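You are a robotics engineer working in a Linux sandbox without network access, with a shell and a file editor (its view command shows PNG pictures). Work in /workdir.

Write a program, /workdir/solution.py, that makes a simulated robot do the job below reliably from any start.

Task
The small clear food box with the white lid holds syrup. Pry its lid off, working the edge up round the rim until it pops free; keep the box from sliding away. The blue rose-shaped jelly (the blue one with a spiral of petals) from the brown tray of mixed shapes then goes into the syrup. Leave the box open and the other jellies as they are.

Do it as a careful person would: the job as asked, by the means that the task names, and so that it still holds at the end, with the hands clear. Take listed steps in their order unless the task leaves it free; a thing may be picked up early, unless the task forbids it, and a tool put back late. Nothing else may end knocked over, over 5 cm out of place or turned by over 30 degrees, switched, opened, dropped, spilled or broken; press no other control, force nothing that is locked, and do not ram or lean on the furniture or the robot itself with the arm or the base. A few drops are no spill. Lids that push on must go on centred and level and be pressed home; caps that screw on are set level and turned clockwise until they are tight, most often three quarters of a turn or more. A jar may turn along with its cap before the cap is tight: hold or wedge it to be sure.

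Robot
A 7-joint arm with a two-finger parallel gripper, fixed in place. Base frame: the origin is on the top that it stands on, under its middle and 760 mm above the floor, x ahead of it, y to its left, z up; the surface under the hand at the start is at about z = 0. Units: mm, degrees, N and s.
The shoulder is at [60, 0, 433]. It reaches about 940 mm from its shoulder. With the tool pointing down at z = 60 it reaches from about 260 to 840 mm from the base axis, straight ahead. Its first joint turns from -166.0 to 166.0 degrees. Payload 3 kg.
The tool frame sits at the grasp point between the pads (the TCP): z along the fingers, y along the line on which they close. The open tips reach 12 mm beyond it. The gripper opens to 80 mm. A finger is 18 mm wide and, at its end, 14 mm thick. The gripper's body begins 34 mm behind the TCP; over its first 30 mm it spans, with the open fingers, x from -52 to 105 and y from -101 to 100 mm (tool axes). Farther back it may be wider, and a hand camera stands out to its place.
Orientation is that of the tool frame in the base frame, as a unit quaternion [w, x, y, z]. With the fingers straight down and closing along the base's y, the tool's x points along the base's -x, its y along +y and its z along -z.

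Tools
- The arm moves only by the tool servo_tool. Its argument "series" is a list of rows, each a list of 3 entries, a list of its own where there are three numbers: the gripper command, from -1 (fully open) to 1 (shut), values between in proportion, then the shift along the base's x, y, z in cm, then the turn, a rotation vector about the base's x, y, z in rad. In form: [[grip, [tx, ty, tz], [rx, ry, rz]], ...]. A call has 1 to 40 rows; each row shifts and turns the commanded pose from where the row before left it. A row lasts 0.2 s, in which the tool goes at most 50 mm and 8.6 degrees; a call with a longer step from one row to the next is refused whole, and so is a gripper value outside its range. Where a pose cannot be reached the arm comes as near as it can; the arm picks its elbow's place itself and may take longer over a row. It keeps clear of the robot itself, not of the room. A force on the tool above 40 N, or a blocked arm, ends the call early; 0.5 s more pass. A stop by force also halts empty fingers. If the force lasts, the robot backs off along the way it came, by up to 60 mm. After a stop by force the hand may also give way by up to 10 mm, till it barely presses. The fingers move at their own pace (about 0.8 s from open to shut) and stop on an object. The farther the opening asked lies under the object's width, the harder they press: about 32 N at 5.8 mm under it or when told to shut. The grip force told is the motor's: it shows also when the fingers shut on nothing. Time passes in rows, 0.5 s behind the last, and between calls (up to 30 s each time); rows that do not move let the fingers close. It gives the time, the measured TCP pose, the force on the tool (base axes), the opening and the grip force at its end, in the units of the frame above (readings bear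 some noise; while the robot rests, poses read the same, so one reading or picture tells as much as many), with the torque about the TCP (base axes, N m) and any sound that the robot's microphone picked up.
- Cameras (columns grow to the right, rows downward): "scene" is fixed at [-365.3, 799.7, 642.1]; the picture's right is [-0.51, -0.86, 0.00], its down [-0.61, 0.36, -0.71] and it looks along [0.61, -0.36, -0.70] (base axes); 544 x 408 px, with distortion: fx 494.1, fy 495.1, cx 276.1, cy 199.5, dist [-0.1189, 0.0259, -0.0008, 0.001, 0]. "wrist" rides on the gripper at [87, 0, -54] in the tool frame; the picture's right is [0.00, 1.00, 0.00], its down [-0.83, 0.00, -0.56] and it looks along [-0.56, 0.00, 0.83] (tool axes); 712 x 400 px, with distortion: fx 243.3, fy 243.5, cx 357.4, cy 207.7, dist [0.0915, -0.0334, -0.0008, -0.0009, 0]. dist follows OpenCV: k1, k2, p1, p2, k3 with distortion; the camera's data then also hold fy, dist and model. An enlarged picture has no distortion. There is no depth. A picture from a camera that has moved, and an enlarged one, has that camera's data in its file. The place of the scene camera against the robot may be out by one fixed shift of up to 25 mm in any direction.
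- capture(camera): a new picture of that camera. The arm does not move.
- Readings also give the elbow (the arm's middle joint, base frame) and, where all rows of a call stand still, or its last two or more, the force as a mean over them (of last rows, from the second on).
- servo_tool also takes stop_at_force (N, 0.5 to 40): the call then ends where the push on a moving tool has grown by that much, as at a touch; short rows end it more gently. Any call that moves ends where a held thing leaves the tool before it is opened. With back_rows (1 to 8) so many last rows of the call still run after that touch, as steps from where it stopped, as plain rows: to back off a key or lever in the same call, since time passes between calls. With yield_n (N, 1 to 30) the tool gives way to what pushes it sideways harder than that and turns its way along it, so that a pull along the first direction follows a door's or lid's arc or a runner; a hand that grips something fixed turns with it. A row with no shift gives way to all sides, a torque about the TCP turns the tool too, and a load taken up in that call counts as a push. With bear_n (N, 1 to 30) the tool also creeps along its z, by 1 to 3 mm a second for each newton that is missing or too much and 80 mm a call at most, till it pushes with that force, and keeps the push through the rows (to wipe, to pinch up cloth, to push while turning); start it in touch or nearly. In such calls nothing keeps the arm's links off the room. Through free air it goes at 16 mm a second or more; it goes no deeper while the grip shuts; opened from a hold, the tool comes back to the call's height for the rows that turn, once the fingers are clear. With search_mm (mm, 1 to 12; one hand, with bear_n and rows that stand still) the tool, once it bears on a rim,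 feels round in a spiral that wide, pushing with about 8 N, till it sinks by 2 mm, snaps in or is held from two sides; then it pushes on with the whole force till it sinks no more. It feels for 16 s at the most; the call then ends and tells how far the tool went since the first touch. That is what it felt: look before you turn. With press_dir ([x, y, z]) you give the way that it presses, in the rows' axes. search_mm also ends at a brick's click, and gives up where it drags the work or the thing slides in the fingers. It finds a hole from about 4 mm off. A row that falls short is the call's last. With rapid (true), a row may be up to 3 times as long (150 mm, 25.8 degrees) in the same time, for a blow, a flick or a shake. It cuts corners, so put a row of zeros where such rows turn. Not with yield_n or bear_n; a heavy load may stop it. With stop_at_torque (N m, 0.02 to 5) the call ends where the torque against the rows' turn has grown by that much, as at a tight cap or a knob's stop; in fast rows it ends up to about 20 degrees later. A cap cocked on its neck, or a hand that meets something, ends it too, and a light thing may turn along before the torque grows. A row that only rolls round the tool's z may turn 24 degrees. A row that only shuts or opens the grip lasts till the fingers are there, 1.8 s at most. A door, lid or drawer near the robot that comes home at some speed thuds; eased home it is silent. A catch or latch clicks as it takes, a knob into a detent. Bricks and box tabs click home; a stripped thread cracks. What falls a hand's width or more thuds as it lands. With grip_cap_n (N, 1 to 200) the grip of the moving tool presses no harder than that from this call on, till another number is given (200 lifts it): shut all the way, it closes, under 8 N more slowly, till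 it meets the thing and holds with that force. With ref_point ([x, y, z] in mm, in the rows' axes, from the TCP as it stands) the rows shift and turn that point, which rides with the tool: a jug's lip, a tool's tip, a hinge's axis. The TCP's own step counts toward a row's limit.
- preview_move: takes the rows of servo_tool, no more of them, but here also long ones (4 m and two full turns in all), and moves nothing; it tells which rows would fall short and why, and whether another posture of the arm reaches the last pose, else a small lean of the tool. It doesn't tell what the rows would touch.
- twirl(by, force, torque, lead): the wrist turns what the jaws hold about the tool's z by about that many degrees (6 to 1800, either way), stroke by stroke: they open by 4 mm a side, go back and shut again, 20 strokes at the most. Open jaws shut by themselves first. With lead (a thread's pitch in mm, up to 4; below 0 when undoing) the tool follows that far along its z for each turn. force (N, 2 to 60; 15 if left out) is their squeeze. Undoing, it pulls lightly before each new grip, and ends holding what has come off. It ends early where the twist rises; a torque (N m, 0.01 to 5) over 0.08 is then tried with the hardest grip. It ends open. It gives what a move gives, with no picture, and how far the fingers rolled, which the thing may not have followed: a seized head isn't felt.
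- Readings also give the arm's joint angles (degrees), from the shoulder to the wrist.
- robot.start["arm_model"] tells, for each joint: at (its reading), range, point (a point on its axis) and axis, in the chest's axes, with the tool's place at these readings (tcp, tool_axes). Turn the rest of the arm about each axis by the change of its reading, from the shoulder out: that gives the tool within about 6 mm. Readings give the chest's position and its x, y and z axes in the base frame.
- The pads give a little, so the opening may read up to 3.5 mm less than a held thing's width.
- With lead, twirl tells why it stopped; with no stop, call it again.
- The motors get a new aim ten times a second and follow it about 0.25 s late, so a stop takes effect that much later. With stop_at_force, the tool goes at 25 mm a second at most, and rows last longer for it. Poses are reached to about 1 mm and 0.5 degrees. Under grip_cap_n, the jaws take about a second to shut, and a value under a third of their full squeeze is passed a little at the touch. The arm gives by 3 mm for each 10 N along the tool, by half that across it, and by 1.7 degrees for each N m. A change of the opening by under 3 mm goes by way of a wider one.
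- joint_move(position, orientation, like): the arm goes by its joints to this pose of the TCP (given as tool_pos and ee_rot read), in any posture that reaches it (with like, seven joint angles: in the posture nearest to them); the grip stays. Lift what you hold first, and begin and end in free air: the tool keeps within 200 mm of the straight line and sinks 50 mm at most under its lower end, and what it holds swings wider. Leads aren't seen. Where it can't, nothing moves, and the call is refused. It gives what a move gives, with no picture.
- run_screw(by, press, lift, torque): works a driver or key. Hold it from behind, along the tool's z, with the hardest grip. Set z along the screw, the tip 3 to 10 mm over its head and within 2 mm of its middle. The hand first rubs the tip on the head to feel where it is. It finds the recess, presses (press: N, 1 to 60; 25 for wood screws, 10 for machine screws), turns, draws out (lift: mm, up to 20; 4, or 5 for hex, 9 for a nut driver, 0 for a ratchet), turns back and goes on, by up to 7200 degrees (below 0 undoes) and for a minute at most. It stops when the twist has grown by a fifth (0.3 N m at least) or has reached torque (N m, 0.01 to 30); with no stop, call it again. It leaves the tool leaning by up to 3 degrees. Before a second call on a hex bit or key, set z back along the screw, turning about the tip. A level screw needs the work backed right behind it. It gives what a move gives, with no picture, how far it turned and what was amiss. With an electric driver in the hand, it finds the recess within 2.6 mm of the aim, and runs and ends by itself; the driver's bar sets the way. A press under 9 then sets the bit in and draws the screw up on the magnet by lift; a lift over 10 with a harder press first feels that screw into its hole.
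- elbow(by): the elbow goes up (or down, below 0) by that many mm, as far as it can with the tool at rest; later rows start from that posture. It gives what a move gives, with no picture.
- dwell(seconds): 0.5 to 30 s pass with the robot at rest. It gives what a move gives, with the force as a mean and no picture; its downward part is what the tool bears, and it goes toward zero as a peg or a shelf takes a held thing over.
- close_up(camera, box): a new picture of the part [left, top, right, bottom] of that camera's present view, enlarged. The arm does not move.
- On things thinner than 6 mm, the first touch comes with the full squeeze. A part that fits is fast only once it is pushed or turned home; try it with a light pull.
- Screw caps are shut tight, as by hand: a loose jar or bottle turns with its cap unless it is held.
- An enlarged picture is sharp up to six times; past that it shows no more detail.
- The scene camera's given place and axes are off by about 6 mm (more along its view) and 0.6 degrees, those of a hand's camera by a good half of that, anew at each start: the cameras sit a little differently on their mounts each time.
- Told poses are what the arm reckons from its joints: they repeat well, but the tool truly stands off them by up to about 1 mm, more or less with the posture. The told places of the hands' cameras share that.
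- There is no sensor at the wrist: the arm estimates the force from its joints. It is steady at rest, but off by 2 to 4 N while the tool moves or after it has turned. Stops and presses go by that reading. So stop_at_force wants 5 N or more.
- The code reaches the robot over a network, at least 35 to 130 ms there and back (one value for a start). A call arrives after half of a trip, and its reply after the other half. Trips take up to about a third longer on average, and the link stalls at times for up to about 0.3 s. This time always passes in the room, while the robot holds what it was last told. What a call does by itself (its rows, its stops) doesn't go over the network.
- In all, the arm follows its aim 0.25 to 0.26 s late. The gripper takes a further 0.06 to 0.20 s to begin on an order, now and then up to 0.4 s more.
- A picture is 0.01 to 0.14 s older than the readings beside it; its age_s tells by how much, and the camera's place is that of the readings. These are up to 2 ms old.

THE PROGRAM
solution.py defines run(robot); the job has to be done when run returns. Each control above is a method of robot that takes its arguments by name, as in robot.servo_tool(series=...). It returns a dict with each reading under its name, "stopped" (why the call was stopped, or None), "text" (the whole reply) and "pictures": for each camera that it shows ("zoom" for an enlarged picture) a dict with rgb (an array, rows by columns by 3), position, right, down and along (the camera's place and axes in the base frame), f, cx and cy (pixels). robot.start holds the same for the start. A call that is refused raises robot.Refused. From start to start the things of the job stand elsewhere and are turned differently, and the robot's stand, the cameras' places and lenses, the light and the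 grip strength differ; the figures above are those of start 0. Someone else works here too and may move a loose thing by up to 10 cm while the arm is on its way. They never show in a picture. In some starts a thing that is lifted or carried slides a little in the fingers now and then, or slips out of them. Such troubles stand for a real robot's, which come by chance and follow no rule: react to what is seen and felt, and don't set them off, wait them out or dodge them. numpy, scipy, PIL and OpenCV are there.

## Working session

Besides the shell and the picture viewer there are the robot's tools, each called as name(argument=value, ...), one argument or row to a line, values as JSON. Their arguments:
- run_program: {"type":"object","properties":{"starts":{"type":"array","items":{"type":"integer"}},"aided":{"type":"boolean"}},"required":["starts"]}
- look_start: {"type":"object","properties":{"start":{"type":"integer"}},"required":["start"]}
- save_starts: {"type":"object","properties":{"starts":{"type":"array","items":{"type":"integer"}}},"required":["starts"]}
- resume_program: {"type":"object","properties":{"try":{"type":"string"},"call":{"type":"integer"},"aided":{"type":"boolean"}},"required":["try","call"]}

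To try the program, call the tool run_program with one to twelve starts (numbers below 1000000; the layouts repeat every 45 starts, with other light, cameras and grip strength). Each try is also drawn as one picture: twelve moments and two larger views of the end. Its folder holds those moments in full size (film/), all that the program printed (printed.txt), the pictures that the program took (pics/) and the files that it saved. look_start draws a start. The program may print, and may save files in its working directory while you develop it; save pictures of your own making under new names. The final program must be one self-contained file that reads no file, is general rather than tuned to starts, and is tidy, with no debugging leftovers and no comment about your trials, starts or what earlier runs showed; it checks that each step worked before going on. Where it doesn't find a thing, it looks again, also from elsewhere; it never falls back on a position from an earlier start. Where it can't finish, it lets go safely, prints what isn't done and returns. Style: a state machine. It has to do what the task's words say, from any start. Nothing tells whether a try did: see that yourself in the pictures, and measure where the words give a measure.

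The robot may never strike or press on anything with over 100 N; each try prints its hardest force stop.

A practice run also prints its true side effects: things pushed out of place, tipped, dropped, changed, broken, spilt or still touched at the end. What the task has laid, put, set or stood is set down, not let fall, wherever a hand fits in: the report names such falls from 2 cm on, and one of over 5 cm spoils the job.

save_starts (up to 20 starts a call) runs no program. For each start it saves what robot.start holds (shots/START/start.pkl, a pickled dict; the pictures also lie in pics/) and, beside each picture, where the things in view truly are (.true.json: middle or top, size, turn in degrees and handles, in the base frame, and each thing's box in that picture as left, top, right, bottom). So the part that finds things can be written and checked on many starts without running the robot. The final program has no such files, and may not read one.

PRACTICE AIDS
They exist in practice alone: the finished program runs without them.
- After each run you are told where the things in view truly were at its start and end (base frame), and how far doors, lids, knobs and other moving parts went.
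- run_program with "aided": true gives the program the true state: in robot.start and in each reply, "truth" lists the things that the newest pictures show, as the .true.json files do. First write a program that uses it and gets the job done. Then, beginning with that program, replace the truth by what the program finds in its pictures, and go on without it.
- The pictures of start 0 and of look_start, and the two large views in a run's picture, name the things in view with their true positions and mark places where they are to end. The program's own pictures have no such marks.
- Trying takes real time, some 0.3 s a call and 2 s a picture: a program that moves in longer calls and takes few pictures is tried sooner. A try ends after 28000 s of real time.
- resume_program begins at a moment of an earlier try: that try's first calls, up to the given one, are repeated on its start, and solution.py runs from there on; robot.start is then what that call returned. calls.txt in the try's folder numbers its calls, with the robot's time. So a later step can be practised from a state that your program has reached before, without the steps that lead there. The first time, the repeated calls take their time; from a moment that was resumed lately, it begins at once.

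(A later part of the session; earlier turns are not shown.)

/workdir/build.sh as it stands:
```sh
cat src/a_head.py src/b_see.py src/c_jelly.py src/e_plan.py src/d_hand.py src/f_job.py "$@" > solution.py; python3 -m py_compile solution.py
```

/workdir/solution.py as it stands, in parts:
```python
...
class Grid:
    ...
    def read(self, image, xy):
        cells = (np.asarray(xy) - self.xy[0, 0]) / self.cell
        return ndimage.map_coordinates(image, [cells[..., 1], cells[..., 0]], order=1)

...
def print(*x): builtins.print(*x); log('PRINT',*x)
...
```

```bash
cd /workdir && cat src/f_job.py
```

```text
# ----------------------------------------------------------------- the job

class State(Enum):
    FIND_BOX = auto()
    MEASURE_LID = auto()
    PINCH_LID = auto()
    PRY_LID = auto()
    LAY_LID_DOWN = auto()
    NUDGE_LID = auto()
    FIND_ROSE = auto()
    MEASURE_ROSE = auto()
    SLIDE_ROSE = auto()
    PICK_ROSE = auto()
    CARRY_ROSE = auto()
    DIP_ROSE = auto()
    CHECK_ROSE = auto()
    DONE = auto()


class Stuck(Exception):
    """The job cannot be carried on."""


class Job:
    """The state machine: each state is the method of that name, and gives the next state."""

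    MOST_VISITS = 12

    def __init__(self, robot):
        self.hand = Hand(robot)
        self.hindrances = (Blocked, robot.Refused)
        self.visits = Counter()
        self.box = None
        self.box_views = []
        self.box_is_open = False
        self.pinches = []
        self.rests = []
        self.lid_slipped = False
        self.rose = None
        self.surroundings = None
        self.overview = None
        self.dropped_near = None
        self.held = None

    def run(self):
        state = State.FIND_BOX
        try:
            while state is not State.DONE:
                self.visits[state] += 1
                if self.visits[state] > self.MOST_VISITS:
                    raise Stuck(f"no progress at {state.name}")
                state = self.step(state)
            print("Done: the lid is off and the blue rose jelly is in the syrup.")
        except Stuck as reason:
            lid = "" if self.box_is_open else "the lid is not off and "
            print(f"Not done: {lid}the blue rose jelly is not seen in the syrup ({reason}).")
        self.withdraw()

    def step(self, state):
        try:
            return getattr(self, state.name.lower())()
        except self.hindrances as hindrance:
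            print(f"{state.name} was hindered: {hindrance}")
        if self.held == "rose":
            return State.CARRY_ROSE
        self.withdraw()
        return State.FIND_BOX

    # Steps that several states share.

    def holds(self, thing):
        """Whether the fingers are as far apart as this thing is wide; forgets it if they are not."""
        least, most = (LID_EDGE - 5, LID_EDGE + 5) if thing == "lid" else (21, JELLY_FREE)
        self.held = thing if least < self.hand.width < most else None
        return self.held is not None

    def let_go(self, opening):
        self.hand.grip(opening)
        self.held = None

    def withdraw(self):
        """Set down whatever is still held, and take the hand up clear of everything."""
        hand = self.hand
        try:
            if self.held:
                hand.lower(TIP + 3, expected=JELLY_TOP + TIP, speed=20)
                self.let_go(hand.width + 12)
            hand.rise(TRAVEL_HEIGHT + 60)
        except self.hindrances as hindrance:
            print(f"The hand could not be taken clear: {hindrance}")

    def wide_views(self):
        """Pictures of the table, from one place after another."""
        hand = self.hand
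        yield hand.look_at_scene()
        yield hand.look()
        bearing = hand.inward(hand.position) - 180
        for lookout in sorted((-45, 0, 45, 90), key=lambda angle: abs(angle - bearing)):
            xy = hand.shoulder[:2] + 600 * heading(lookout)
            yield hand.look_down(xy, LOOKOUT_HEIGHT + 60, hand.inward(xy), stand_off=200)
            yield hand.look_at_scene()

    def box_guesses(self):
        if self.box is not None:
            yield self.box
        for view in self.wide_views():
            finds = [find_syrup(view, whole_table())] + find_lids(view, whole_table())[:1]
            yield from sorted(filter(None, finds), key=lambda find: -find.score)

    def note_box(self, box):
        """Keep where the box stands, its long axis pointing away from the robot."""
        outward = self.hand.inward(box.centre) - 180
        self.box = replace(box, yaw=outward + wrap(box.yaw - outward, 180))

    def lid_is_loose(self):
        return [sound for sound in self.hand.sounds if sound in ("pop", "snap")][-1:] == ["pop"]

    # The lid.

    def find_box(self):
        """Find the box, and see from above whether its lid is on it, beside it or leaning on it."""
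        for guess in self.box_guesses():
            view = self.hand.look_down(guess.centre, LOOKOUT_HEIGHT, self.hand.inward(guess.centre), stand_off=170)
            grid = Grid(guess.centre, 320, 2.0)
            lids = [lid for lid in find_lids(view, grid, self.lid_is_loose()) if lid.score > 0.75]
            on_top = [lid for lid in lids if lid.rise > -FLAP_FOOT / 2]
            syrup = find_syrup(view, grid)
            if syrup or on_top:
                self.note_box(syrup or on_top[0])
                self.box_views, self.box_is_open = [view], syrup is not None
                if not self.box_is_open:
                    return State.MEASURE_LID
                lies_flat = any(lid.rise < 12 - FLAP_FOOT and np.linalg.norm(lid.slope) < 0.25 for lid in lids)
                return State.NUDGE_LID if self.lid_slipped and not lies_flat else State.FIND_ROSE
        raise Stuck("the box is nowhere to be seen")

    def measure_lid(self):
        """Look at the lid from both sides, and find free places to lay it."""
        hand, lids = self.hand, []
        for twist in (90, -90):
            facing = hand.inward(self.box.centre) + twist
            extent = np.abs(self.box.axes @ heading(facing)) @ [LID_LENGTH / 2, LID_WIDTH / 2]
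            self.box_views.append(hand.look_down(self.box.centre, LID_TOP + 130, facing, stand_off=extent + 10))
            lids.append(fit_lid(self.box_views[-1], self.box, self.lid_is_loose()))
            if lids[-1].score < 0.7 or distance(lids[-1].centre, lids[0].centre) > 30:
                return State.FIND_BOX
        one, other = lids
        self.note_box(Oblong(hand.reconcile(one.centre, other.centre), (one.yaw + other.yaw) / 2,
                             (one.rise + other.rise) / 2, (one.slope + other.slope) / 2))
        self.rests = lid_rests(self.box, self.box_views, gap=32 if self.lid_is_loose() else 12)
        return State.PINCH_LID if self.rests else State.FIND_BOX

    def plan_pinch(self):
        """The place on the rim for the next pinch and the tool's lean; keeps the rests that suit them.

        The first pinch is on the side of the best rest and each further one changes sides,
        but a lid that lies askew is taken by its higher side.
        """
        hand, box = self.hand, self.box
        near = hand.reaches(at_height(box.point(15, 0), JELLY_TOP), 0)
        along = ((0, -30) if near else (-42, -32))[len(self.pinches) // 2 % 2]
        side = -self.pinches[-1] if self.pinches else (self.rests[0].centre - box.centre) @ box.axes[1]
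        uphill = box.axes[1] @ box.slope
        across = np.copysign((LID_WIDTH - LID_EDGE) / 2, uphill if abs(uphill) > 0.07 else side)
        angle = hand.least_lean(at_height(box.point(along + 10, 0), LID_PANEL))
        self.rests = best_apart([rest for rest in self.rests
                                 if hand.reaches(at_height(rest.point(along, across), 20), angle)
                                 and not box.covers(rest.point(along, across), LID_LENGTH + 60, LID_WIDTH + 110)], 60)
        return along, across, hand.outward(box.centre, angle)

    def pinch_lid(self):
        """Take the lid by its raised edge, if the box still stands where it was measured."""
        hand, box = self.hand, self.box
        along, across, lean = self.plan_pinch()
        if not self.rests:
            return State.FIND_BOX
        edge = box.point(along, across)
        hand.opening = LID_FREE
        hand.hover(at_height(edge, LID_TOP + TIP + 18 + max(box.rise, 0)), hand.facings(edge, box.yaw)[0], lean)
        lid = fit_lid(hand.look(), box)
        least_score = 0.6 if self.visits[State.PINCH_LID] == 1 else 0.4
        if lid.score < least_score or not Oblong(edge, box.yaw).covers(lid.point(along, across), 30, 13):
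            return State.FIND_BOX
        self.pinches.append(across)
        hand.lower(LID_PANEL + TIP - 6, expected=LID_TOP + TIP + 2)
        hand.grip(0)
        if self.holds("lid"):
            return State.PRY_LID
        self.let_go(LID_FREE)
        return State.FIND_BOX

    def pry_lid(self):
        """Lever the lid so that its highest point travels round the rim, a little higher each step.

        Each tilt is about the far side of the box's foot, so the box stays where it stands.
        """
        hand, box = self.hand, self.box
        position, lean = hand.position, hand.lean
        side = np.sign(self.pinches[-1])
        for step in range(14):
            if self.lid_is_loose() or not self.holds("lid"):
                break
            toward = heading(box.yaw + side * (150 - 40 * step))
            tilt = 1.5 * np.array([toward[1], -toward[0]])
            span = np.abs(box.axes @ toward) @ [FOOT_LENGTH, FOOT_WIDTH]
            foot = at_height(box.centre - span / 2 * toward, 0.0)
            levered = foot + Rotation.from_rotvec([*tilt, 0], degrees=True).apply(position - foot)
            hand.move(levered + min(step, 9) * UP, lean=lean + tilt, speed=4)
        if self.lid_is_loose() and self.holds("lid"):
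            self.bring("lid", position + (BOX_TOP - FLAP_FOOT + 6) * UP, lean=lean, speed=20)
            return State.LAY_LID_DOWN
        hand.move(position + 0.5 * UP, lean=lean, speed=4, stop_at_force=12)
        self.let_go(LID_FREE)
        return State.FIND_BOX

    def bring(self, thing, position, facing=None, lean=None, speed=60.0):
        """Carry the thing straight there; tell whether it is still in the fingers."""
        hand = self.hand
        aim = position, hand.facing if facing is None else facing, hand.lean if lean is None else lean
        for _ in range(4):
            arrived = hand.move(*aim, speed=speed)
            if arrived or not self.holds(thing):
                return self.holds(thing)
            if "left the tool" not in (hand.reading["stopped"] or ""):
                break
        raise Blocked(hand.reading["stopped"] or "the arm fell short of its aim")

    def lay_lid_down(self):
        """Lay the lid on the cloth, letting go only where it is felt to lie on the table."""
        hand = self.hand
        above_box = hand.position
        lying = LID_PANEL + TIP - FLAP_FOOT
        highest = lying + 10 + LID_WIDTH * np.linalg.norm(self.box.slope)
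        for rest in self.rests[:3] + [self.box]:
            above_rest = above_box + at_height(rest.centre - self.box.centre, 0.0)
            if not (self.holds("lid") and self.bring("lid", above_rest)):
                break
            if lying - 13 < hand.lower(lying - 15, expected=lying + 8, speed=22) < highest or rest is self.box:
                break
            self.bring("lid", above_rest)
        self.lid_slipped = not self.holds("lid")
        if self.lid_slipped:
            print("The lid is no longer in the fingers; looking for it.")
        self.let_go(LID_FREE)
        return State.FIND_BOX

    def nudge_lid(self):
        """Ease a lid that leans on the box off it, with the fingertips passing just over the rim."""
        hand, box = self.hand, self.box
        along, across = (self.rests[0].centre - box.centre) @ box.axes.T
        side = np.array([0, np.sign(across)] if abs(across) > LID_WIDTH / 2 else [np.sign(along), 0])
        rim = box.point(*(side * [LID_LENGTH / 2, LID_WIDTH / 2]))
        out = side @ box.axes
        angle = hand.least_lean(at_height(rim + 40 * out, BOX_TOP))
        z = BOX_TOP + TIP + 3 + 0.3 * angle
        hand.opening = 0
        hand.fly(at_height(rim - 60 * out, TRAVEL_HEIGHT), hand.facings(rim, box.yaw)[0], hand.outward(rim, angle))
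        hand.lower(z, expected=z + 4, speed=22)
        hand.move(at_height(rim + 40 * out, hand.position[2]), speed=22, stop_at_force=10)
        self.lid_slipped = False
        return State.FIND_BOX

    # The jelly.

    def rose_guesses(self):
        """Places where the rose may lie, the likeliest first."""
        if self.rose is not None:
            yield self.rose
        yield from jelly_places(self.hand.first_views(), whole_table())
        for view in self.wide_views():
            yield from jelly_places([view], whole_table())

    def search_for_rose(self, places):
        """Look closely at these places until the blue spiral shows; give its middle, or None."""
        hand, closes = self.hand, []
        for place in places:
            square = at_height(Grid(place, 35, 35).xy, JELLY_FACE)
            seen = any(close.project(square)[1].all() for close in closes)
            if seen or not 330 < distance(place, hand.shoulder[:2]) < 900:
                continue
            view = hand.look_down(place, 220, hand.inward(place), stand_off=110)
            closes.append(hand.look_closer(view, at_height(place, JELLY_FACE), 115))
            rose = find_blue_rose(closes[-1], Grid(place, 260, 0.7))
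            if rose is not None:
                return rose
        return None

    def look_over_the_way(self, middle):
        """Two pictures of the way from the tray to the box, from places that can be taken up again."""
        facing = self.hand.inward(middle)
        self.hand.grip(JELLY_FREE)
        return [self.hand.look_down(middle + aside * heading(facing + 90), LOOKOUT_HEIGHT + 60, facing, stand_off=180)
                for aside in (-110, 110)]

    def find_rose(self):
        """Find the rose by its spiral or, if it has fallen and tipped over, by what has changed on the table."""
        if self.dropped_near is not None:
            middle, old_place, befores = self.overview
            afters = self.look_over_the_way(middle)
            fallen = find_fallen_jelly(befores, afters, Grid(middle, 360, 2.0), old_place, self.box)
            self.rose = self.search_for_rose(place for place in (fallen, self.dropped_near) if place is not None)
            self.rose = fallen if self.rose is None else self.rose
            if self.rose is not None:
                return State.MEASURE_ROSE
        self.rose = self.search_for_rose(self.rose_guesses())
        if self.rose is None:
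            raise Stuck("the blue rose jelly is nowhere to be seen")
        if self.dropped_near is None:
            middle = (self.rose + self.box.centre) / 2
            self.overview = middle, self.rose, self.look_over_the_way(middle)
        return State.MEASURE_ROSE

    def measure_rose(self):
        """Look at the rose from both sides, and see how much room the fingers have."""
        hand, views, centres = self.hand, [], []
        for facing in hand.nearest_facings(self.rose, hand.inward(self.rose) + 90):
            view = hand.look_down(self.rose, TRAVEL_HEIGHT, facing)
            views.append(hand.look_closer(view, at_height(self.rose, JELLY_FACE), 72))
            centres.append(find_blue_rose(views[-1], Grid(self.rose, 50, 0.4)))
        seen_twice = all(centre is not None for centre in centres)
        if self.dropped_near is not None:
            centres = centres if seen_twice else [self.rose] * 2
            self.rose = np.mean(centres, axis=0)
        elif seen_twice and distance(*centres) < 12:
            self.rose = hand.reconcile(*centres)
        else:
            return State.FIND_ROSE
        self.surroundings = Surroundings(views, centres, self.box)
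        return State.SLIDE_ROSE if self.surroundings.calls_for_a_slide() else State.PICK_ROSE

    def straddle_rose(self, facing, opening, z):
        """Lower the fingers on either side of the rose, if it still lies there; tell whether they got down.

        A rose that has fallen may lie at any height, so there they go down as far as they can.
        """
        hand = self.hand
        away_from_box = self.rose - self.box.centre
        options = hand.nearest_facings(self.rose, facing)
        if np.linalg.norm(away_from_box) < 230:
            options.sort(key=lambda option: -heading(option) @ away_from_box)
        hand.opening = opening
        lean = hand.outward(self.rose, hand.least_lean(at_height(self.rose, z - TRAY_FLOOR)))
        if self.dropped_near is not None:
            hand.hover(at_height(self.rose, BOX_TOP + TIP + 15), options[0], lean)
            return hand.lower(z - TRAY_FLOOR, expected=z + 3, speed=15) < BOX_TOP
        hand.hover(at_height(self.rose, JELLY_TOP + TIP + 30), options[0], lean)
        seen = find_blue_rose(hand.look(), Grid(self.rose, 50, 0.5), least_spiral=0.35)
        if seen is None or distance(seen, self.rose) > 12:
            return False
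        hand.fly(at_height(self.rose, JELLY_TOP + TIP + 4), speed=40)
        return hand.lower(z, expected=z + 3) < z + 4

    def slide_rose(self):
        """Take the rose by its top and slide it clear of its neighbours."""
        hand, around = self.hand, self.surroundings
        place, _ = around.roomier_place()
        path = around.slide_path(place)
        if not self.straddle_rose(path[0][1], JELLY_FREE, TRAY_RIM + TIP + 2):
            return State.MEASURE_ROSE
        hand.grip(JELLY_HELD, JELLY_SQUEEZE)
        start, winding = hand.position, hand.facing - path[0][1]
        for step, facing in path[1:]:
            self.bring("rose", start + at_height(step, 1.0), facing + winding, speed=15)
        self.let_go(JELLY_FREE)
        self.rose = self.rose + place
        hand.rise(JELLY_TOP + TIP + 10, speed=30)
        return State.MEASURE_ROSE

    def pick_rose(self):
        """Grip the rose low down, gently, and lift it."""
        if not self.straddle_rose(*self.surroundings.deep_grip(), TRAY_FLOOR + TIP + 2):
            return State.MEASURE_ROSE
        self.hand.grip(0, JELLY_SQUEEZE)
        if self.holds("rose") and self.bring("rose", at_height(self.rose, CARRY_HEIGHT), speed=35):
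            return State.CARRY_ROSE
        return self.lose_rose()

    def lose_rose(self):
        print("The jelly is no longer in the fingers; looking for it.")
        self.dropped_near = self.hand.position[:2]
        self.let_go(JELLY_FREE)
        return State.CHECK_ROSE

    def carry_rose(self):
        """Bring the rose over the box, and see where that stands now."""
        hand = self.hand
        for guess in self.box_guesses():
            for higher in (0, 120):
                if not self.holds("rose"):
                    return self.lose_rose()
                facing = hand.nearest_facings(guess.centre, guess.yaw + 90)[0]
                view = hand.look_down(guess.centre, CARRY_HEIGHT + higher, facing, stand_off=57 + higher, speed=90)
                box = find_syrup(view, Grid(guess.centre, 220, 1.5))
                if box:
                    self.note_box(box)
                    return State.DIP_ROSE
        raise Stuck("the open box is nowhere to be seen")

    def dip_rose(self):
        """Lower the rose into the syrup as far as the hand fits into the box, and let it go."""
        hand, box = self.hand, self.box
        for angle in range(hand.MOST_LEAN + 1):
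            inside = at_height(box.point(-15 if angle else 0, 0), DIP_HEIGHT + 1.05 * angle)
            if hand.reaches(inside, angle):
                break
        facing = hand.nearest_facings(inside, box.yaw + 90)[0]
        if not self.bring("rose", at_height(inside[:2], CARRY_HEIGHT), facing, hand.outward(inside, angle)):
            return self.lose_rose()
        reached = hand.lower(inside[2], expected=inside[2] + 4, speed=20)
        if self.holds("rose") and reached > max(inside[2] + 4, BOX_TOP):
            return State.CARRY_ROSE
        self.dropped_near = inside[:2]
        self.let_go(JELLY_FREE - 1)
        hand.rise(CARRY_HEIGHT, speed=25)
        return State.CHECK_ROSE

    def check_rose(self):
        """See whether the rose lies in the syrup, from several sides, as light may glint on it."""
        hand = self.hand
        inward = hand.inward(self.box.centre)
        for facing in hand.nearest_facings(self.box.centre, inward + 90) + [inward]:
            view = hand.look_down(self.box.centre, TRAVEL_HEIGHT + 20, facing)
            self.note_box(find_syrup(view, Grid(self.box.centre, 220, 1.5)) or self.box)
            if rose_in_syrup(hand.look_closer(view, at_height(self.box.centre, SYRUP_TOP), 60), self.box):
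                return State.DONE
        return State.FIND_ROSE


def run(robot):
    Job(robot).run()
```

```bash
cd /workdir && sh build.sh && python3 - <<'E'
import ast,re
src=open('solution.py').read()
for i,l in enumerate(src.splitlines(),1):
    if len(l)>120: print('long',i,len(l))
    if l!=l.rstrip(): print('trail',i)
t=ast.parse(src)
names=set()
for n in ast.walk(t):
    if isinstance(n,(ast.FunctionDef,ast.ClassDef)): names.add(n.name)
    elif isinstance(n,ast.Name) and isinstance(n.ctx,ast.Store): names.add(n.id)
    elif isinstance(n,ast.Attribute) and isinstance(n.ctx,ast.Store): names.add(n.attr)
    elif isinstance(n,ast.arg): names.add(n.arg)
    elif isinstance(n,ast.alias): names.add(n.asname or n.name)
for n in sorted(names):
    c=len(re.findall(r'\b'+re.escape(n)+r'\b',src))
    if c<2: print('once',n)
# unused args / locals per function
for f in ast.walk(t):
    if isinstance(f,ast.FunctionDef):
        loads={n.id for n in ast.walk(f) if isinstance(n,ast.Name) and isinstance(n.ctx,ast.Load)}
        stores={n.id for n in ast.walk(f) if isinstance(n,ast.Name) and isinstance(n.ctx,ast.Store)}|{a.arg for a in f.args.args}
        u=stores-loads-{'_','self'}
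        if u: print(f.name,u)
E
python3 -m pyflakes solution.py 2>&1 | head; python3 -m pycodestyle --max-line-length=120 solution.py 2>&1 | head; grep -n -i "open(\|debug\|truth\|start [0-9]\|trial\|pickle\|imwrite" solution.py; grep -n -B3 -A2 "^# ---\|^def find_syrup" solution.py; tail -c 50 solution.py | od -c | tail -3
```

```text
once carry_rose
once check_rose
once dip_rose
once find_box
once find_rose
once lay_lid_down
once measure_lid
once measure_rose
once nudge_lid
once pick_rose
once pinch_lid
once pry_lid
once slide_rose
python3.13: No module named pyflakes
python3.13: No module named pycodestyle
42-JELLY_SQUEEZE = 3.0
43-
44-
45:# ---------------------------------------------------------------- geometry
46-
47-def heading(angle):
--
90-        return np.all(np.abs((points - self.centre) @ self.axes.T) < [length / 2, width / 2], axis=-1)
91-
92-
93:# ------------------------------------------------------------------ seeing
94-
95-class View:
--
275-    return kept
276-
277-
278:def find_syrup(view, grid):
279-    """The open box, known by the dark red surface of its syrup; None if it is not in view."""
280-    colours, seen = grid.paint(view, SYRUP_TOP)
--
388-    return middle
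389-
390-
391:# ---------------------------------------------------------------- planning
392-
393-def lid_rests(box, views, gap):
--
470-        return path
471-
472-
473:# ------------------------------------------------------------------ moving
474-
475-class Blocked(Exception):
--
681-        return (earlier + now) / 2
682-
683-
684:# ----------------------------------------------------------------- the job
685-
686-class State(Enum):
0000040       J   o   b   (   r   o   b   o   t   )   .   r   u   n   (
0000060   )  \n
0000062
```

run_program(
  starts=[30,31,32,33,34,35],
  aided=false,
)

```text
start 30: the program ran to its end; ended at 122 s after 74 calls; force stops 0; side effects: none; picture: runs/028_start30/film.png
truly, at the start (base frame, mm): food box middle [50.0, 667.0, 30.0], turned -90.0 degrees; rose jelly middle [308.0, 617.0, 13.0]; barcode sticker middle [510.0, 245.0, 46.0], turned -118.0 degrees; blossom jelly middle [484.0, 309.0, 11.0]; blossom jelly middle [437.0, 292.0, 11.0]; blossom jelly middle [415.0, 330.0, 11.0]; blossom jelly middle [401.0, 267.0, 11.0]; blossom jelly middle [402.0, 372.0, 11.0]; blossom jelly middle [379.0, 305.0, 11.0]; blossom jelly middle [365.0, 347.0, 11.0]; leaf tray middle [385.0, 332.0, 9.0], turned -63.0 degrees; daisy jelly middle [553.0, 248.0, 12.0]; blossom jelly middle [397.0, 415.0, 11.0]; leaf jelly middle [363.0, 238.0, 13.0]; leaf jelly middle [343.0, 270.0, 13.0]; flower jelly middle [522.0, 205.0, 12.0]
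truly, at the end (base frame, mm): food box middle [51.0, 667.0, 30.0], turned -90.0 degrees; lid middle [176.0, 691.0, 13.0], turned -90.0 degrees; dessert fork middle [213.0, 492.0, 7.0], turned 92.0 degrees; fork tray middle [201.0, 480.0, 8.0], turned -89.0 degrees; dessert fork middle [190.0, 468.0, 7.0], turned -88.0 degrees; rose jelly middle [306.0, 573.0, 13.0]; rose jelly middle [307.0, 532.0, 13.0]; daisy jelly middle [345.0, 655.0, 12.0]; star jelly middle [350.0, 615.0, 13.0]; flower jelly middle [350.0, 572.0, 12.0]; flower jelly middle [390.0, 663.0, 12.0]; heart jelly middle [392.0, 613.0, 12.0]; swirl jelly middle [392.0, 573.0, 14.0]; coin middle [390.0, 785.0, 1.0], turned -10.0 degrees; flower tray middle [418.0, 600.0, 9.0], turned -89.0 degrees; dahlia jelly middle [433.0, 659.0, 13.0]
truly, parts that move: kitchen scale tare button slides from 0 (shut) to 2 (open) mm: -0 at the start, -0 to -0 on the way, -0 at the end
Done: the lid is off and the blue rose jelly is in the syrup.

start 31: the program ran to its end; ended at 119 s after 76 calls; force stops 0; side effects: none; picture: runs/028_start31/film.png
truly, at the start (base frame, mm): food box middle [617.0, 546.0, 30.0], turned -135.0 degrees; rose jelly middle [583.0, 148.0, 13.0]; blossom jelly middle [504.0, -57.0, 11.0]; blossom jelly middle [452.0, -43.0, 11.0]; blossom jelly middle [477.0, -92.0, 11.0]; blossom jelly middle [433.0, -83.0, 11.0]; blossom jelly middle [456.0, -131.0, 11.0]; leaf jelly middle [407.0, -21.0, 13.0]; blossom jelly middle [413.0, -123.0, 11.0]; leaf tray middle [436.0, -108.0, 9.0], turned -108.0 degrees; leaf jelly middle [385.0, -51.0, 13.0]; leaf jelly middle [380.0, -86.0, 13.0]; blossom jelly middle [445.0, -173.0, 11.0]; dahlia jelly middle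 [582.0, 28.0, 13.0]; daisy jelly middle [551.0, 56.0, 12.0]; leaf jelly middle [359.0, -6.0, 13.0]
truly, at the end (base frame, mm): food box middle [617.0, 546.0, 30.0], turned -135.0 degrees; lid middle [676.0, 434.0, 13.0], turned -136.0 degrees; kitchen scale middle [887.0, 484.0, 9.0], turned -135.0 degrees; coin middle [834.0, 290.0, 1.0], turned -135.0 degrees; coin middle [818.0, 260.0, 1.0], turned -95.0 degrees; coin middle [760.0, 209.0, 1.0], turned -55.0 degrees
truly, parts that move: kitchen scale tare button slides from 0 (shut) to 2 (open) mm: -0 at the start, -0 to -0 on the way, -0 at the end
Done: the lid is off and the blue rose jelly is in the syrup.

start 32: the program ran to its end; ended at 130 s after 85 calls; force stops 0; side effects: none; picture: runs/028_start32/film.png
truly, at the start (base frame, mm): food box middle [50.0, 862.0, 30.0], turned -90.0 degrees; rose jelly middle [308.0, 667.0, 13.0]
truly, at the end (base frame, mm): food box middle [51.0, 863.0, 30.0], turned -90.0 degrees; lid middle [167.0, 842.0, 13.0], turned -90.0 degrees; dessert fork middle [213.0, 542.0, 7.0], turned 92.0 degrees; kitchen scale tare button middle [199.0, 1065.0, 19.0], slid to -0.0 (shut 0.0, open 2.0); fork tray middle [201.0, 530.0, 8.0], turned -89.0 degrees; rose jelly middle [306.0, 623.0, 13.0]; dessert fork middle [190.0, 518.0, 7.0], turned -88.0 degrees; daisy jelly middle [345.0, 705.0, 12.0]; star jelly middle [350.0, 665.0, 13.0]; rose jelly middle [307.0, 582.0, 13.0]; flower jelly middle [350.0, 622.0, 12.0]; coin middle [390.0, 835.0, 1.0], turned -10.0 degrees; flower jelly middle [391.0, 713.0, 12.0]; daisy jelly middle [350.0, 579.0, 12.0]; heart jelly middle [392.0, 663.0, 12.0]; coin middle [395.0, 912.0, 1.0],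 turned -50.0 degrees
truly, parts that move: kitchen scale tare button slides from 0 (shut) to 2 (open) mm: -0 at the start, -0 to -0 on the way, -0 at the end
Done: the lid is off and the blue rose jelly is in the syrup.

start 33: the program ran to its end; ended at 115 s after 72 calls; force stops 0; side effects: none; picture: runs/028_start33/film.png
truly, at the start (base frame, mm): food box middle [0.0, 836.0, 30.0], turned -90.0 degrees; rose jelly middle [258.0, 667.0, 13.0]; blossom jelly middle [315.0, 397.0, 11.0]; blossom jelly middle [329.0, 356.0, 11.0]; leaf jelly middle [279.0, 358.0, 13.0]; leaf jelly middle [258.0, 386.0, 13.0]; blossom jelly middle [365.0, 380.0, 11.0]; blossom jelly middle [300.0, 439.0, 11.0]; leaf jelly middle [293.0, 320.0, 13.0]; blossom jelly middle [352.0, 422.0, 11.0]; leaf jelly middle [253.0, 423.0, 13.0]; blossom jelly middle [351.0, 317.0, 11.0]; leaf tray middle [335.0, 382.0, 9.0], turned -63.0 degrees; leaf jelly middle [242.0, 334.0, 13.0]; blossom jelly middle [387.0, 342.0, 11.0]; leaf jelly middle [222.0, 364.0, 13.0]
truly, at the end (base frame, mm): food box middle [-1.0, 837.0, 30.0], turned -90.0 degrees; lid middle [125.0, 826.0, 13.0], turned -90.0 degrees; dessert fork middle [163.0, 542.0, 7.0], turned 92.0 degrees; fork tray middle [151.0, 530.0, 8.0], turned -89.0 degrees; dessert fork middle [140.0, 518.0, 7.0], turned -88.0 degrees; rose jelly middle [256.0, 623.0, 13.0]; daisy jelly middle [295.0, 705.0, 12.0]; star jelly middle [300.0, 665.0, 13.0]; rose jelly middle [257.0, 582.0, 13.0]; flower jelly middle [300.0, 622.0, 12.0]; coin middle [340.0, 835.0, 1.0], turned -10.0 degrees; flower jelly middle [341.0, 713.0, 12.0]; daisy jelly middle [300.0, 579.0, 12.0]; heart jelly middle [342.0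, 663.0, 12.0]; coin middle [345.0, 912.0, 1.0], turned -50.0 degrees; coin middle [335.0, 945.0, 1.0], turned -90.0 degrees
truly, parts that move: kitchen scale tare button slides from 0 (shut) to 2 (open) mm: -0 at the start, -0 to -0 on the way, -0 at the end
Done: the lid is off and the blue rose jelly is in the syrup.

start 34: the program ran to its end; ended at 143 s after 93 calls; force stops 0; side effects: none; picture: runs/028_start34/film.png
truly, at the start (base frame, mm): food box middle [50.0, 614.0, 30.0], turned -90.0 degrees; rose jelly middle [308.0, 617.0, 13.0]; lid middle [50.0, 614.0, 59.0], turned -90.0 degrees; dessert fork middle [190.0, 468.0, 7.0], turned -88.0 degrees; fork tray middle [201.0, 480.0, 8.0], turned -89.0 degrees; dessert fork middle [213.0, 492.0, 7.0], turned 92.0 degrees; leaf jelly middle [258.0, 350.0, 13.0]; leaf jelly middle [272.0, 314.0, 13.0]; leaf jelly middle [303.0, 373.0, 13.0]; leaf jelly middle [308.0, 336.0, 13.0]; leaf jelly middle [292.0, 284.0, 13.0]; rose jelly middle [307.0, 532.0, 13.0]
truly, at the end (base frame, mm): food box middle [52.0, 612.0, 30.0], turned -90.0 degrees; lid middle [160.0, 698.0, 13.0], turned -90.0 degrees; dessert fork middle [213.0, 492.0, 7.0], turned 92.0 degrees; fork tray middle [201.0, 480.0, 8.0], turned -89.0 degrees; dessert fork middle [190.0, 468.0, 7.0], turned -88.0 degrees; rose jelly middle [306.0, 573.0, 13.0]; rose jelly middle [307.0, 532.0, 13.0]; star jelly middle [350.0, 615.0, 13.0]; daisy jelly middle [346.0, 656.0, 12.0]; flower jelly middle [350.0, 572.0, 12.0]; daisy jelly middle [350.0, 529.0, 12.0]; swirl jelly middle [392.0, 573.0, 14.0]; heart jelly middle [392.0, 613.0, 12.0]; flower jelly middle [390.0, 663.0, 12.0]; leaf jelly middle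 [258.0, 350.0, 13.0]; dahlia jelly middle [392.0, 531.0, 13.0]
Done: the lid is off and the blue rose jelly is in the syrup.

start 35: the program ran to its end; ended at 121 s after 79 calls; force stops 0; side effects: none; picture: runs/028_start35/film.png
truly, at the start (base frame, mm): food box middle [50.0, 508.0, 30.0], turned -90.0 degrees; rose jelly middle [308.0, 567.0, 13.0]; lid middle [50.0, 508.0, 59.0], turned -90.0 degrees
truly, at the end (base frame, mm): food box middle [48.0, 508.0, 30.0], turned -89.0 degrees; lid middle [-52.0, 512.0, 13.0], turned -89.0 degrees; fork tray middle [201.0, 430.0, 8.0], turned -89.0 degrees; dessert fork middle [190.0, 418.0, 7.0], turned -88.0 degrees; dessert fork middle [213.0, 442.0, 7.0], turned 92.0 degrees; rose jelly middle [306.0, 523.0, 13.0]; rose jelly middle [307.0, 482.0, 13.0]; flower jelly middle [350.0, 522.0, 12.0]; daisy jelly middle [350.0, 479.0, 12.0]; leaf jelly middle [258.0, 300.0, 13.0]; star jelly middle [350.0, 565.0, 13.0]; daisy jelly middle [345.0, 605.0, 12.0]; leaf jelly middle [303.0, 323.0, 13.0]; leaf jelly middle [272.0, 264.0, 13.0]; swirl jelly middle [392.0, 523.0, 14.0]; dahlia jelly middle [392.0, 481.0, 13.0]
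Done: the lid is off and the blue rose jelly is in the syrup.
```

run_program(
  starts=[36,37,38,39,40,41],
  aided=false,
)

```text
start 36: the program ran to its end; ended at 192 s after 117 calls; force stops 0; side effects: none; picture: runs/029_start36/film.png
truly, at the start (base frame, mm): food box middle [469.0, 564.0, 30.0], turned -135.0 degrees; rose jelly middle [618.0, 254.0, 13.0]; dessert fork middle [430.0, 232.0, 7.0], turned -133.0 degrees; fork tray middle [446.0, 233.0, 8.0], turned -134.0 degrees; dessert fork middle [463.0, 233.0, 7.0], turned 47.0 degrees; lid middle [469.0, 564.0, 59.0], turned -135.0 degrees; leaf jelly middle [395.0, 100.0, 13.0]; leaf jelly middle [379.0, 66.0, 13.0]
truly, at the end (base frame, mm): food box middle [470.0, 562.0, 30.0], turned -135.0 degrees; lid middle [546.0, 508.0, 13.0], turned -136.0 degrees; dessert fork middle [463.0, 233.0, 7.0], turned 47.0 degrees; fork tray middle [446.0, 233.0, 8.0], turned -134.0 degrees; dessert fork middle [430.0, 232.0, 7.0], turned -133.0 degrees; rose jelly middle [586.0, 224.0, 13.0]; kitchen scale tare button middle [823.0, 613.0, 19.0], slid to -0.0 (shut 0.0, open 2.0); daisy jelly middle [672.0, 255.0, 12.0]; star jelly middle [647.0, 223.0, 13.0]; rose jelly middle [557.0, 195.0, 13.0]; flower jelly middle [616.0, 193.0, 12.0]; flower jelly middle [709.0, 228.0, 12.0]; coin middle [795.0, 315.0, 1.0], turned -55.0 degrees; daisy jelly middle [586.0, 163.0, 12.0]; heart jelly middle [675.0, 192.0, 12.0]; coin middle [853.0, 366.0, 1.0], turned -95.0 degrees
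truly, parts that move: kitchen scale tare button slides from 0 (shut) to 2 (open) mm: -0 at the start, -0 to -0 on the way, -0 at the end
The lid is no longer in the fingers; looking for it.
CARRY_ROSE was hindered: stopped in row 10: the held thing left the tool; the commanded pose is now the measured one
The jelly is no longer in the fingers; looking for it.
Done: the lid is off and the blue rose jelly is in the syrup.

start 37: the program ran to its end; ended at 123 s after 76 calls; force stops 0; side effects: none; picture: runs/029_start37/film.png
truly, at the start (base frame, mm): food box middle [0.0, 616.0, 30.0], turned -90.0 degrees; rose jelly middle [258.0, 667.0, 13.0]; lid middle [0.0, 616.0, 59.0], turned -90.0 degrees
truly, at the end (base frame, mm): food box middle [0.0, 616.0, 30.0], turned -90.0 degrees; lid middle [114.0, 740.0, 13.0], turned -91.0 degrees; fork tray middle [151.0, 530.0, 8.0], turned -89.0 degrees; dessert fork middle [163.0, 542.0, 7.0], turned 92.0 degrees; dessert fork middle [140.0, 518.0, 7.0], turned -88.0 degrees; rose jelly middle [256.0, 623.0, 13.0]; rose jelly middle [257.0, 582.0, 13.0]; flower jelly middle [300.0, 622.0, 12.0]; daisy jelly middle [300.0, 579.0, 12.0]; star jelly middle [300.0, 665.0, 13.0]; daisy jelly middle [295.0, 705.0, 12.0]; leaf jelly middle [208.0, 400.0, 13.0]; leaf jelly middle [253.0, 423.0, 13.0]; swirl jelly middle [342.0, 623.0, 14.0]; dahlia jelly middle [342.0, 581.0, 13.0]; heart jelly middle [342.0, 663.0, 12.0]
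Done: the lid is off and the blue rose jelly is in the syrup.

start 38: the program ran to its end; ended at 128 s after 77 calls; force stops 0; side effects: none; picture: runs/029_start38/film.png
truly, at the start (base frame, mm): food box middle [144.0, 730.0, 30.0], turned -90.0 degrees; rose jelly middle [308.0, 617.0, 13.0]; dessert fork middle [190.0, 468.0, 7.0], turned -88.0 degrees
truly, at the end (base frame, mm): food box middle [143.0, 729.0, 30.0], turned -90.0 degrees; lid middle [36.0, 731.0, 13.0], turned -93.0 degrees; daisy jelly middle [345.0, 655.0, 12.0]; rose jelly middle [306.0, 573.0, 13.0]; star jelly middle [350.0, 615.0, 13.0]; dessert fork middle [213.0, 492.0, 7.0], turned 92.0 degrees; fork tray middle [201.0, 480.0, 8.0], turned -89.0 degrees; rose jelly middle [307.0, 532.0, 13.0]; dessert fork middle [190.0, 468.0, 7.0], turned -88.0 degrees; flower jelly middle [350.0, 572.0, 12.0]; kitchen scale tare button middle [199.0, 1015.0, 19.0], slid to -0.0 (shut 0.0, open 2.0); heart jelly middle [392.0, 613.0, 12.0]; daisy jelly middle [350.0, 529.0, 12.0]; swirl jelly middle [392.0, 573.0, 14.0]; flower tray middle [418.0, 600.0, 9.0], turned -89.0 degrees; dahlia jelly middle [392.0, 531.0, 13.0]
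truly, parts that move: kitchen scale tare button slides from 0 (shut) to 2 (open) mm: -0 at the start, -0 to -0 on the way, -0 at the end
The lid is no longer in the fingers; looking for it.
Done: the lid is off and the blue rose jelly is in the syrup.

start 39: the program ran to its end; ended at 124 s after 76 calls; force stops 0; side effects: none; picture: runs/029_start39/film.png
truly, at the start (base frame, mm): food box middle [50.0, 549.0, 30.0], turned -90.0 degrees; rose jelly middle [308.0, 567.0, 13.0]; lid middle [50.0, 549.0, 59.0], turned -90.0 degrees
truly, at the end (base frame, mm): food box middle [50.0, 548.0, 30.0], turned -90.0 degrees; lid middle [170.0, 644.0, 13.0], turned -90.0 degrees; dessert fork middle [213.0, 442.0, 7.0], turned 92.0 degrees; fork tray middle [201.0, 430.0, 8.0], turned -89.0 degrees; dessert fork middle [190.0, 418.0, 7.0], turned -88.0 degrees; rose jelly middle [306.0, 523.0, 13.0]; rose jelly middle [307.0, 482.0, 13.0]; star jelly middle [350.0, 565.0, 13.0]; flower jelly middle [350.0, 522.0, 12.0]; daisy jelly middle [345.0, 605.0, 12.0]; daisy jelly middle [350.0, 479.0, 12.0]; leaf jelly middle [258.0, 300.0, 13.0]; swirl jelly middle [392.0, 523.0, 14.0]; heart jelly middle [392.0, 563.0, 12.0]; flower jelly middle [390.0, 613.0, 12.0]; leaf jelly middle [303.0, 323.0, 13.0]
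Done: the lid is off and the blue rose jelly is in the syrup.

start 40: the program ran to its end; ended at 127 s after 78 calls; force stops 0; side effects: none; picture: runs/029_start40/film.png
truly, at the start (base frame, mm): food box middle [0.0, 546.0, 30.0], turned -90.0 degrees; rose jelly middle [258.0, 617.0, 13.0]; lid middle [0.0, 546.0, 59.0], turned -90.0 degrees; dessert fork middle [140.0, 468.0, 7.0], turned -88.0 degrees; fork tray middle [151.0, 480.0, 8.0], turned -89.0 degrees; dessert fork middle [162.0, 492.0, 7.0], turned 92.0 degrees; leaf jelly middle [208.0, 350.0, 13.0]; rose jelly middle [257.0, 532.0, 13.0]; leaf jelly middle [253.0, 373.0, 13.0]; leaf jelly middle [222.0, 314.0, 13.0]; rose jelly middle [256.0, 573.0, 13.0]; leaf jelly middle [258.0, 337.0, 13.0]; daisy jelly middle [299.0, 529.0, 12.0]; blossom jelly middle [300.0, 389.0, 11.0]; leaf jelly middle [242.0, 284.0, 13.0]; flower jelly middle [299.0, 572.0, 12.0]
truly, at the end (base frame, mm): food box middle [-2.0, 544.0, 30.0], turned -90.0 degrees; lid middle [-102.0, 544.0, 13.0], turned -90.0 degrees; dessert fork middle [140.0, 468.0, 7.0], turned -88.0 degrees; fork tray middle [151.0, 480.0, 8.0], turned -89.0 degrees; dessert fork middle [162.0, 492.0, 7.0], turned 92.0 degrees; rose jelly middle [257.0, 532.0, 13.0]; rose jelly middle [256.0, 573.0, 13.0]; leaf jelly middle [208.0, 350.0, 13.0]; flower jelly middle [299.0, 572.0, 12.0]; daisy jelly middle [299.0, 529.0, 12.0]; star jelly middle [300.0, 615.0, 13.0]; leaf jelly middle [253.0, 373.0, 13.0]; daisy jelly middle [295.0, 656.0, 12.0]; leaf jelly middle [222.0, 314.0, 13.0]; leaf jelly middle [258.0, 337.0, 13.0]; swirl jelly middle [342.0, 573.0, 14.0]
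Done: the lid is off and the blue rose jelly is in the syrup.

start 41: the program ran to its end; ended at 127 s after 77 calls; force stops 0; side effects: none; picture: runs/029_start41/film.png
truly, at the start (base frame, mm): food box middle [540.0, 540.0, 30.0], turned -135.0 degrees; rose jelly middle [512.0, 148.0, 13.0]; ring jelly middle [540.0, -3.0, 14.0]; blossom jelly middle [433.0, -57.0, 11.0]; dahlia jelly middle [512.0, 28.0, 13.0]; ring jelly middle [569.0, -32.0, 14.0]; daisy jelly middle [480.0, 56.0, 12.0]; blossom jelly middle [406.0, -92.0, 11.0]; flower jelly middle [571.0, 27.0, 12.0]; swirl jelly middle [541.0, 58.0, 14.0]; blossom jelly middle [382.0, -43.0, 11.0]; shell jelly middle [599.0, -61.0, 13.0]; star jelly middle [599.0, -3.0, 13.0]; flower jelly middle [510.0, 87.0, 12.0]; rose jelly middle [451.0, 88.0, 13.0]; crumpled tissue middle [575.0, -120.0, 12.0]
truly, at the end (base frame, mm): food box middle [540.0, 540.0, 30.0], turned -135.0 degrees; lid middle [602.0, 442.0, 13.0], turned -136.0 degrees; kitchen scale tare button middle [717.0, 506.0, 19.0], slid to -0.0 (shut 0.0, open 2.0); kitchen scale middle [817.0, 485.0, 9.0], turned -135.0 degrees; coin middle [764.0, 290.0, 1.0], turned -135.0 degrees; coin middle [747.0, 260.0, 1.0], turned -95.0 degrees; daisy jelly middle [566.0, 149.0, 12.0]; flower jelly middle [603.0, 122.0, 12.0]; star jelly middle [541.0, 117.0, 13.0]
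truly, parts that move: kitchen scale tare button slides from 0 (shut) to 2 (open) mm: -0 at the start, -0 to -0 on the way, -0 at the end
Done: the lid is off and the blue rose jelly is in the syrup.
```

```bash
cd /workdir && cat mont.py; ls runs/028_start30 runs/028_start30/film runs/028_start30/pics | head -80; fs=""; for s in 30 31 32 33 34 35; do fs="$fs $(ls runs/028_start$s/pics/*_zoom.png | tail -1)"; done; python3 mont.py v/a.png 3 0.6 $fs
```

```text
import sys,cv2,numpy as np
def mont(files,out,cols=3,scale=1):
    ims=[cv2.imread(f) for f in files]
    h=max(i.shape[0] for i in ims);w=max(i.shape[1] for i in ims)
    rows=(len(ims)+cols-1)//cols
    M=np.zeros((rows*h,cols*w,3),np.uint8)
    for k,i in enumerate(ims):
        M[k//cols*h:k//cols*h+i.shape[0],k%cols*w:k%cols*w+i.shape[1]]=i
        cv2.putText(M,files[k][-28:],(k%cols*w+3,k//cols*h+14),0,0.45,(0,255,255),1)
    if scale!=1: M=cv2.resize(M,None,fx=scale,fy=scale,interpolation=cv2.INTER_AREA if scale<1 else cv2.INTER_CUBIC)
    cv2.imwrite(out,M)
if __name__=="__main__":
    mont(sys.argv[4:],sys.argv[1],int(sys.argv[2]),float(sys.argv[3]))
runs/028_start30:
calls.txt
film
film.png
pics
printed.txt
solution.py

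runs/028_start30/film:
00_0s.png
01_6s.png
02_21s.png
03_33s.png
04_46s.png
05_60s.png
06_65s.png
07_75s.png
08_92s.png
09_102s.png
10_114s.png
11_122s.png

runs/028_start30/pics:
000_scene.json
000_scene.png
000_wrist.json
000_wrist.png
001_scene.json
001_scene.png
003_wrist.json
003_wrist.png
006_wrist.json
006_wrist.png
009_wrist.json
009_wrist.png
012_wrist.json
012_wrist.png
027_wrist.json
027_wrist.png
029_wrist.json
029_wrist.png
030_zoom.json
030_zoom.png
034_wrist.json
034_wrist.png
036_wrist.json
036_wrist.png
039_wrist.json
039_wrist.png
040_zoom.json
040_zoom.png
043_wrist.json
043_wrist.png
044_zoom.json
044_zoom.png
047_wrist.json
047_wrist.png
061_wrist.json
061_wrist.png
062_zoom.json
062_zoom.png
065_wrist.json
065_wrist.png
066_zoom.json
066_zoom.png
069_wrist.json
069_wrist.png
077_wrist.json
077_wrist.png
087_wrist.json
087_wrist.png
088_zoom.json
088_zoom.png
091_wrist.json
091_wrist.png
092_zoom.json
092_zoom.png
```

```bash
cd /workdir && fs=""; for s in 028_start30 028_start31 028_start32 028_start33 028_start34 028_start35 029_start36 029_start37 029_start38 029_start39 029_start40 029_start41; do fs="$fs $(ls runs/$s/pics/*_zoom.png | tail -1)"; done; python3 mont.py v/a.png 4 0.5 $fs
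```

```text
(no output)
```

View /workdir/v/a.png

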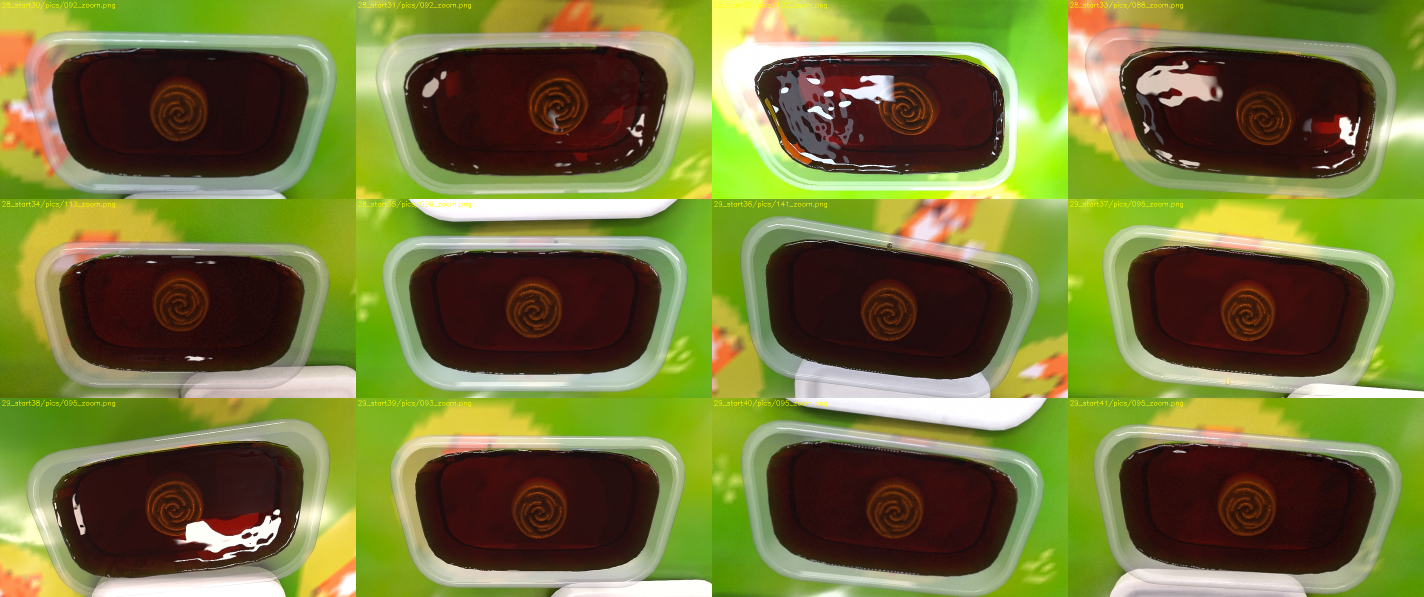

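View /workdir/runs/029_start36/film.png

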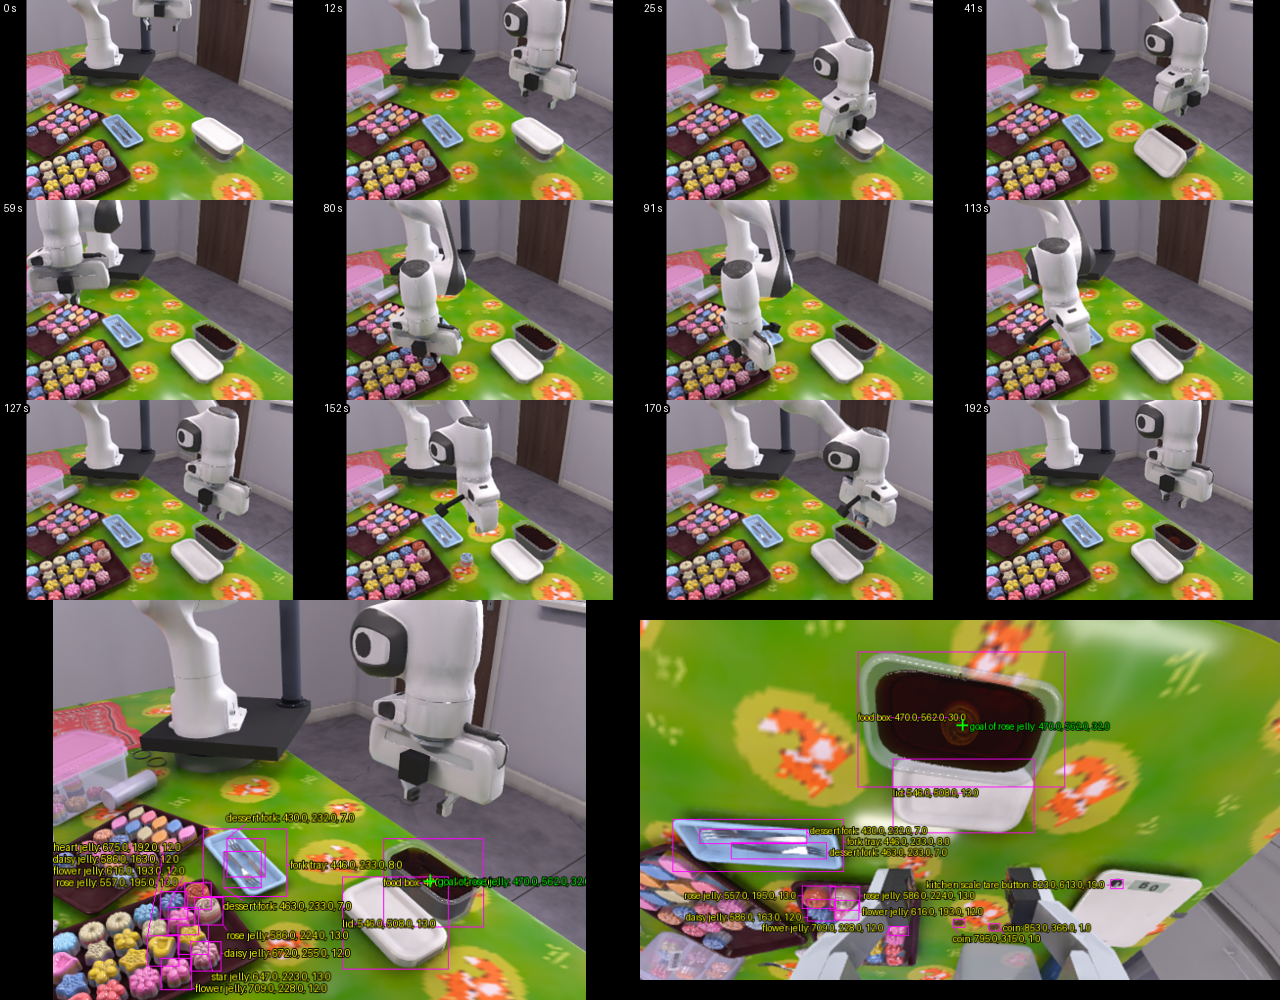

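```bash
cd /workdir && fs=""; for s in 028_start30 028_start31 028_start32 028_start33 028_start34 028_start35 029_start36 029_start37 029_start38 029_start39 029_start40 029_start41; do fs="$fs $(ls runs/$s/film/11_*.png)"; done; python3 -c "
import cv2;print(cv2.imread('runs/028_start30/film/11_122s.png').shape)"; python3 mont.py v/b.png 4 0.75 $fs
```

```text
(400, 640, 3)
```

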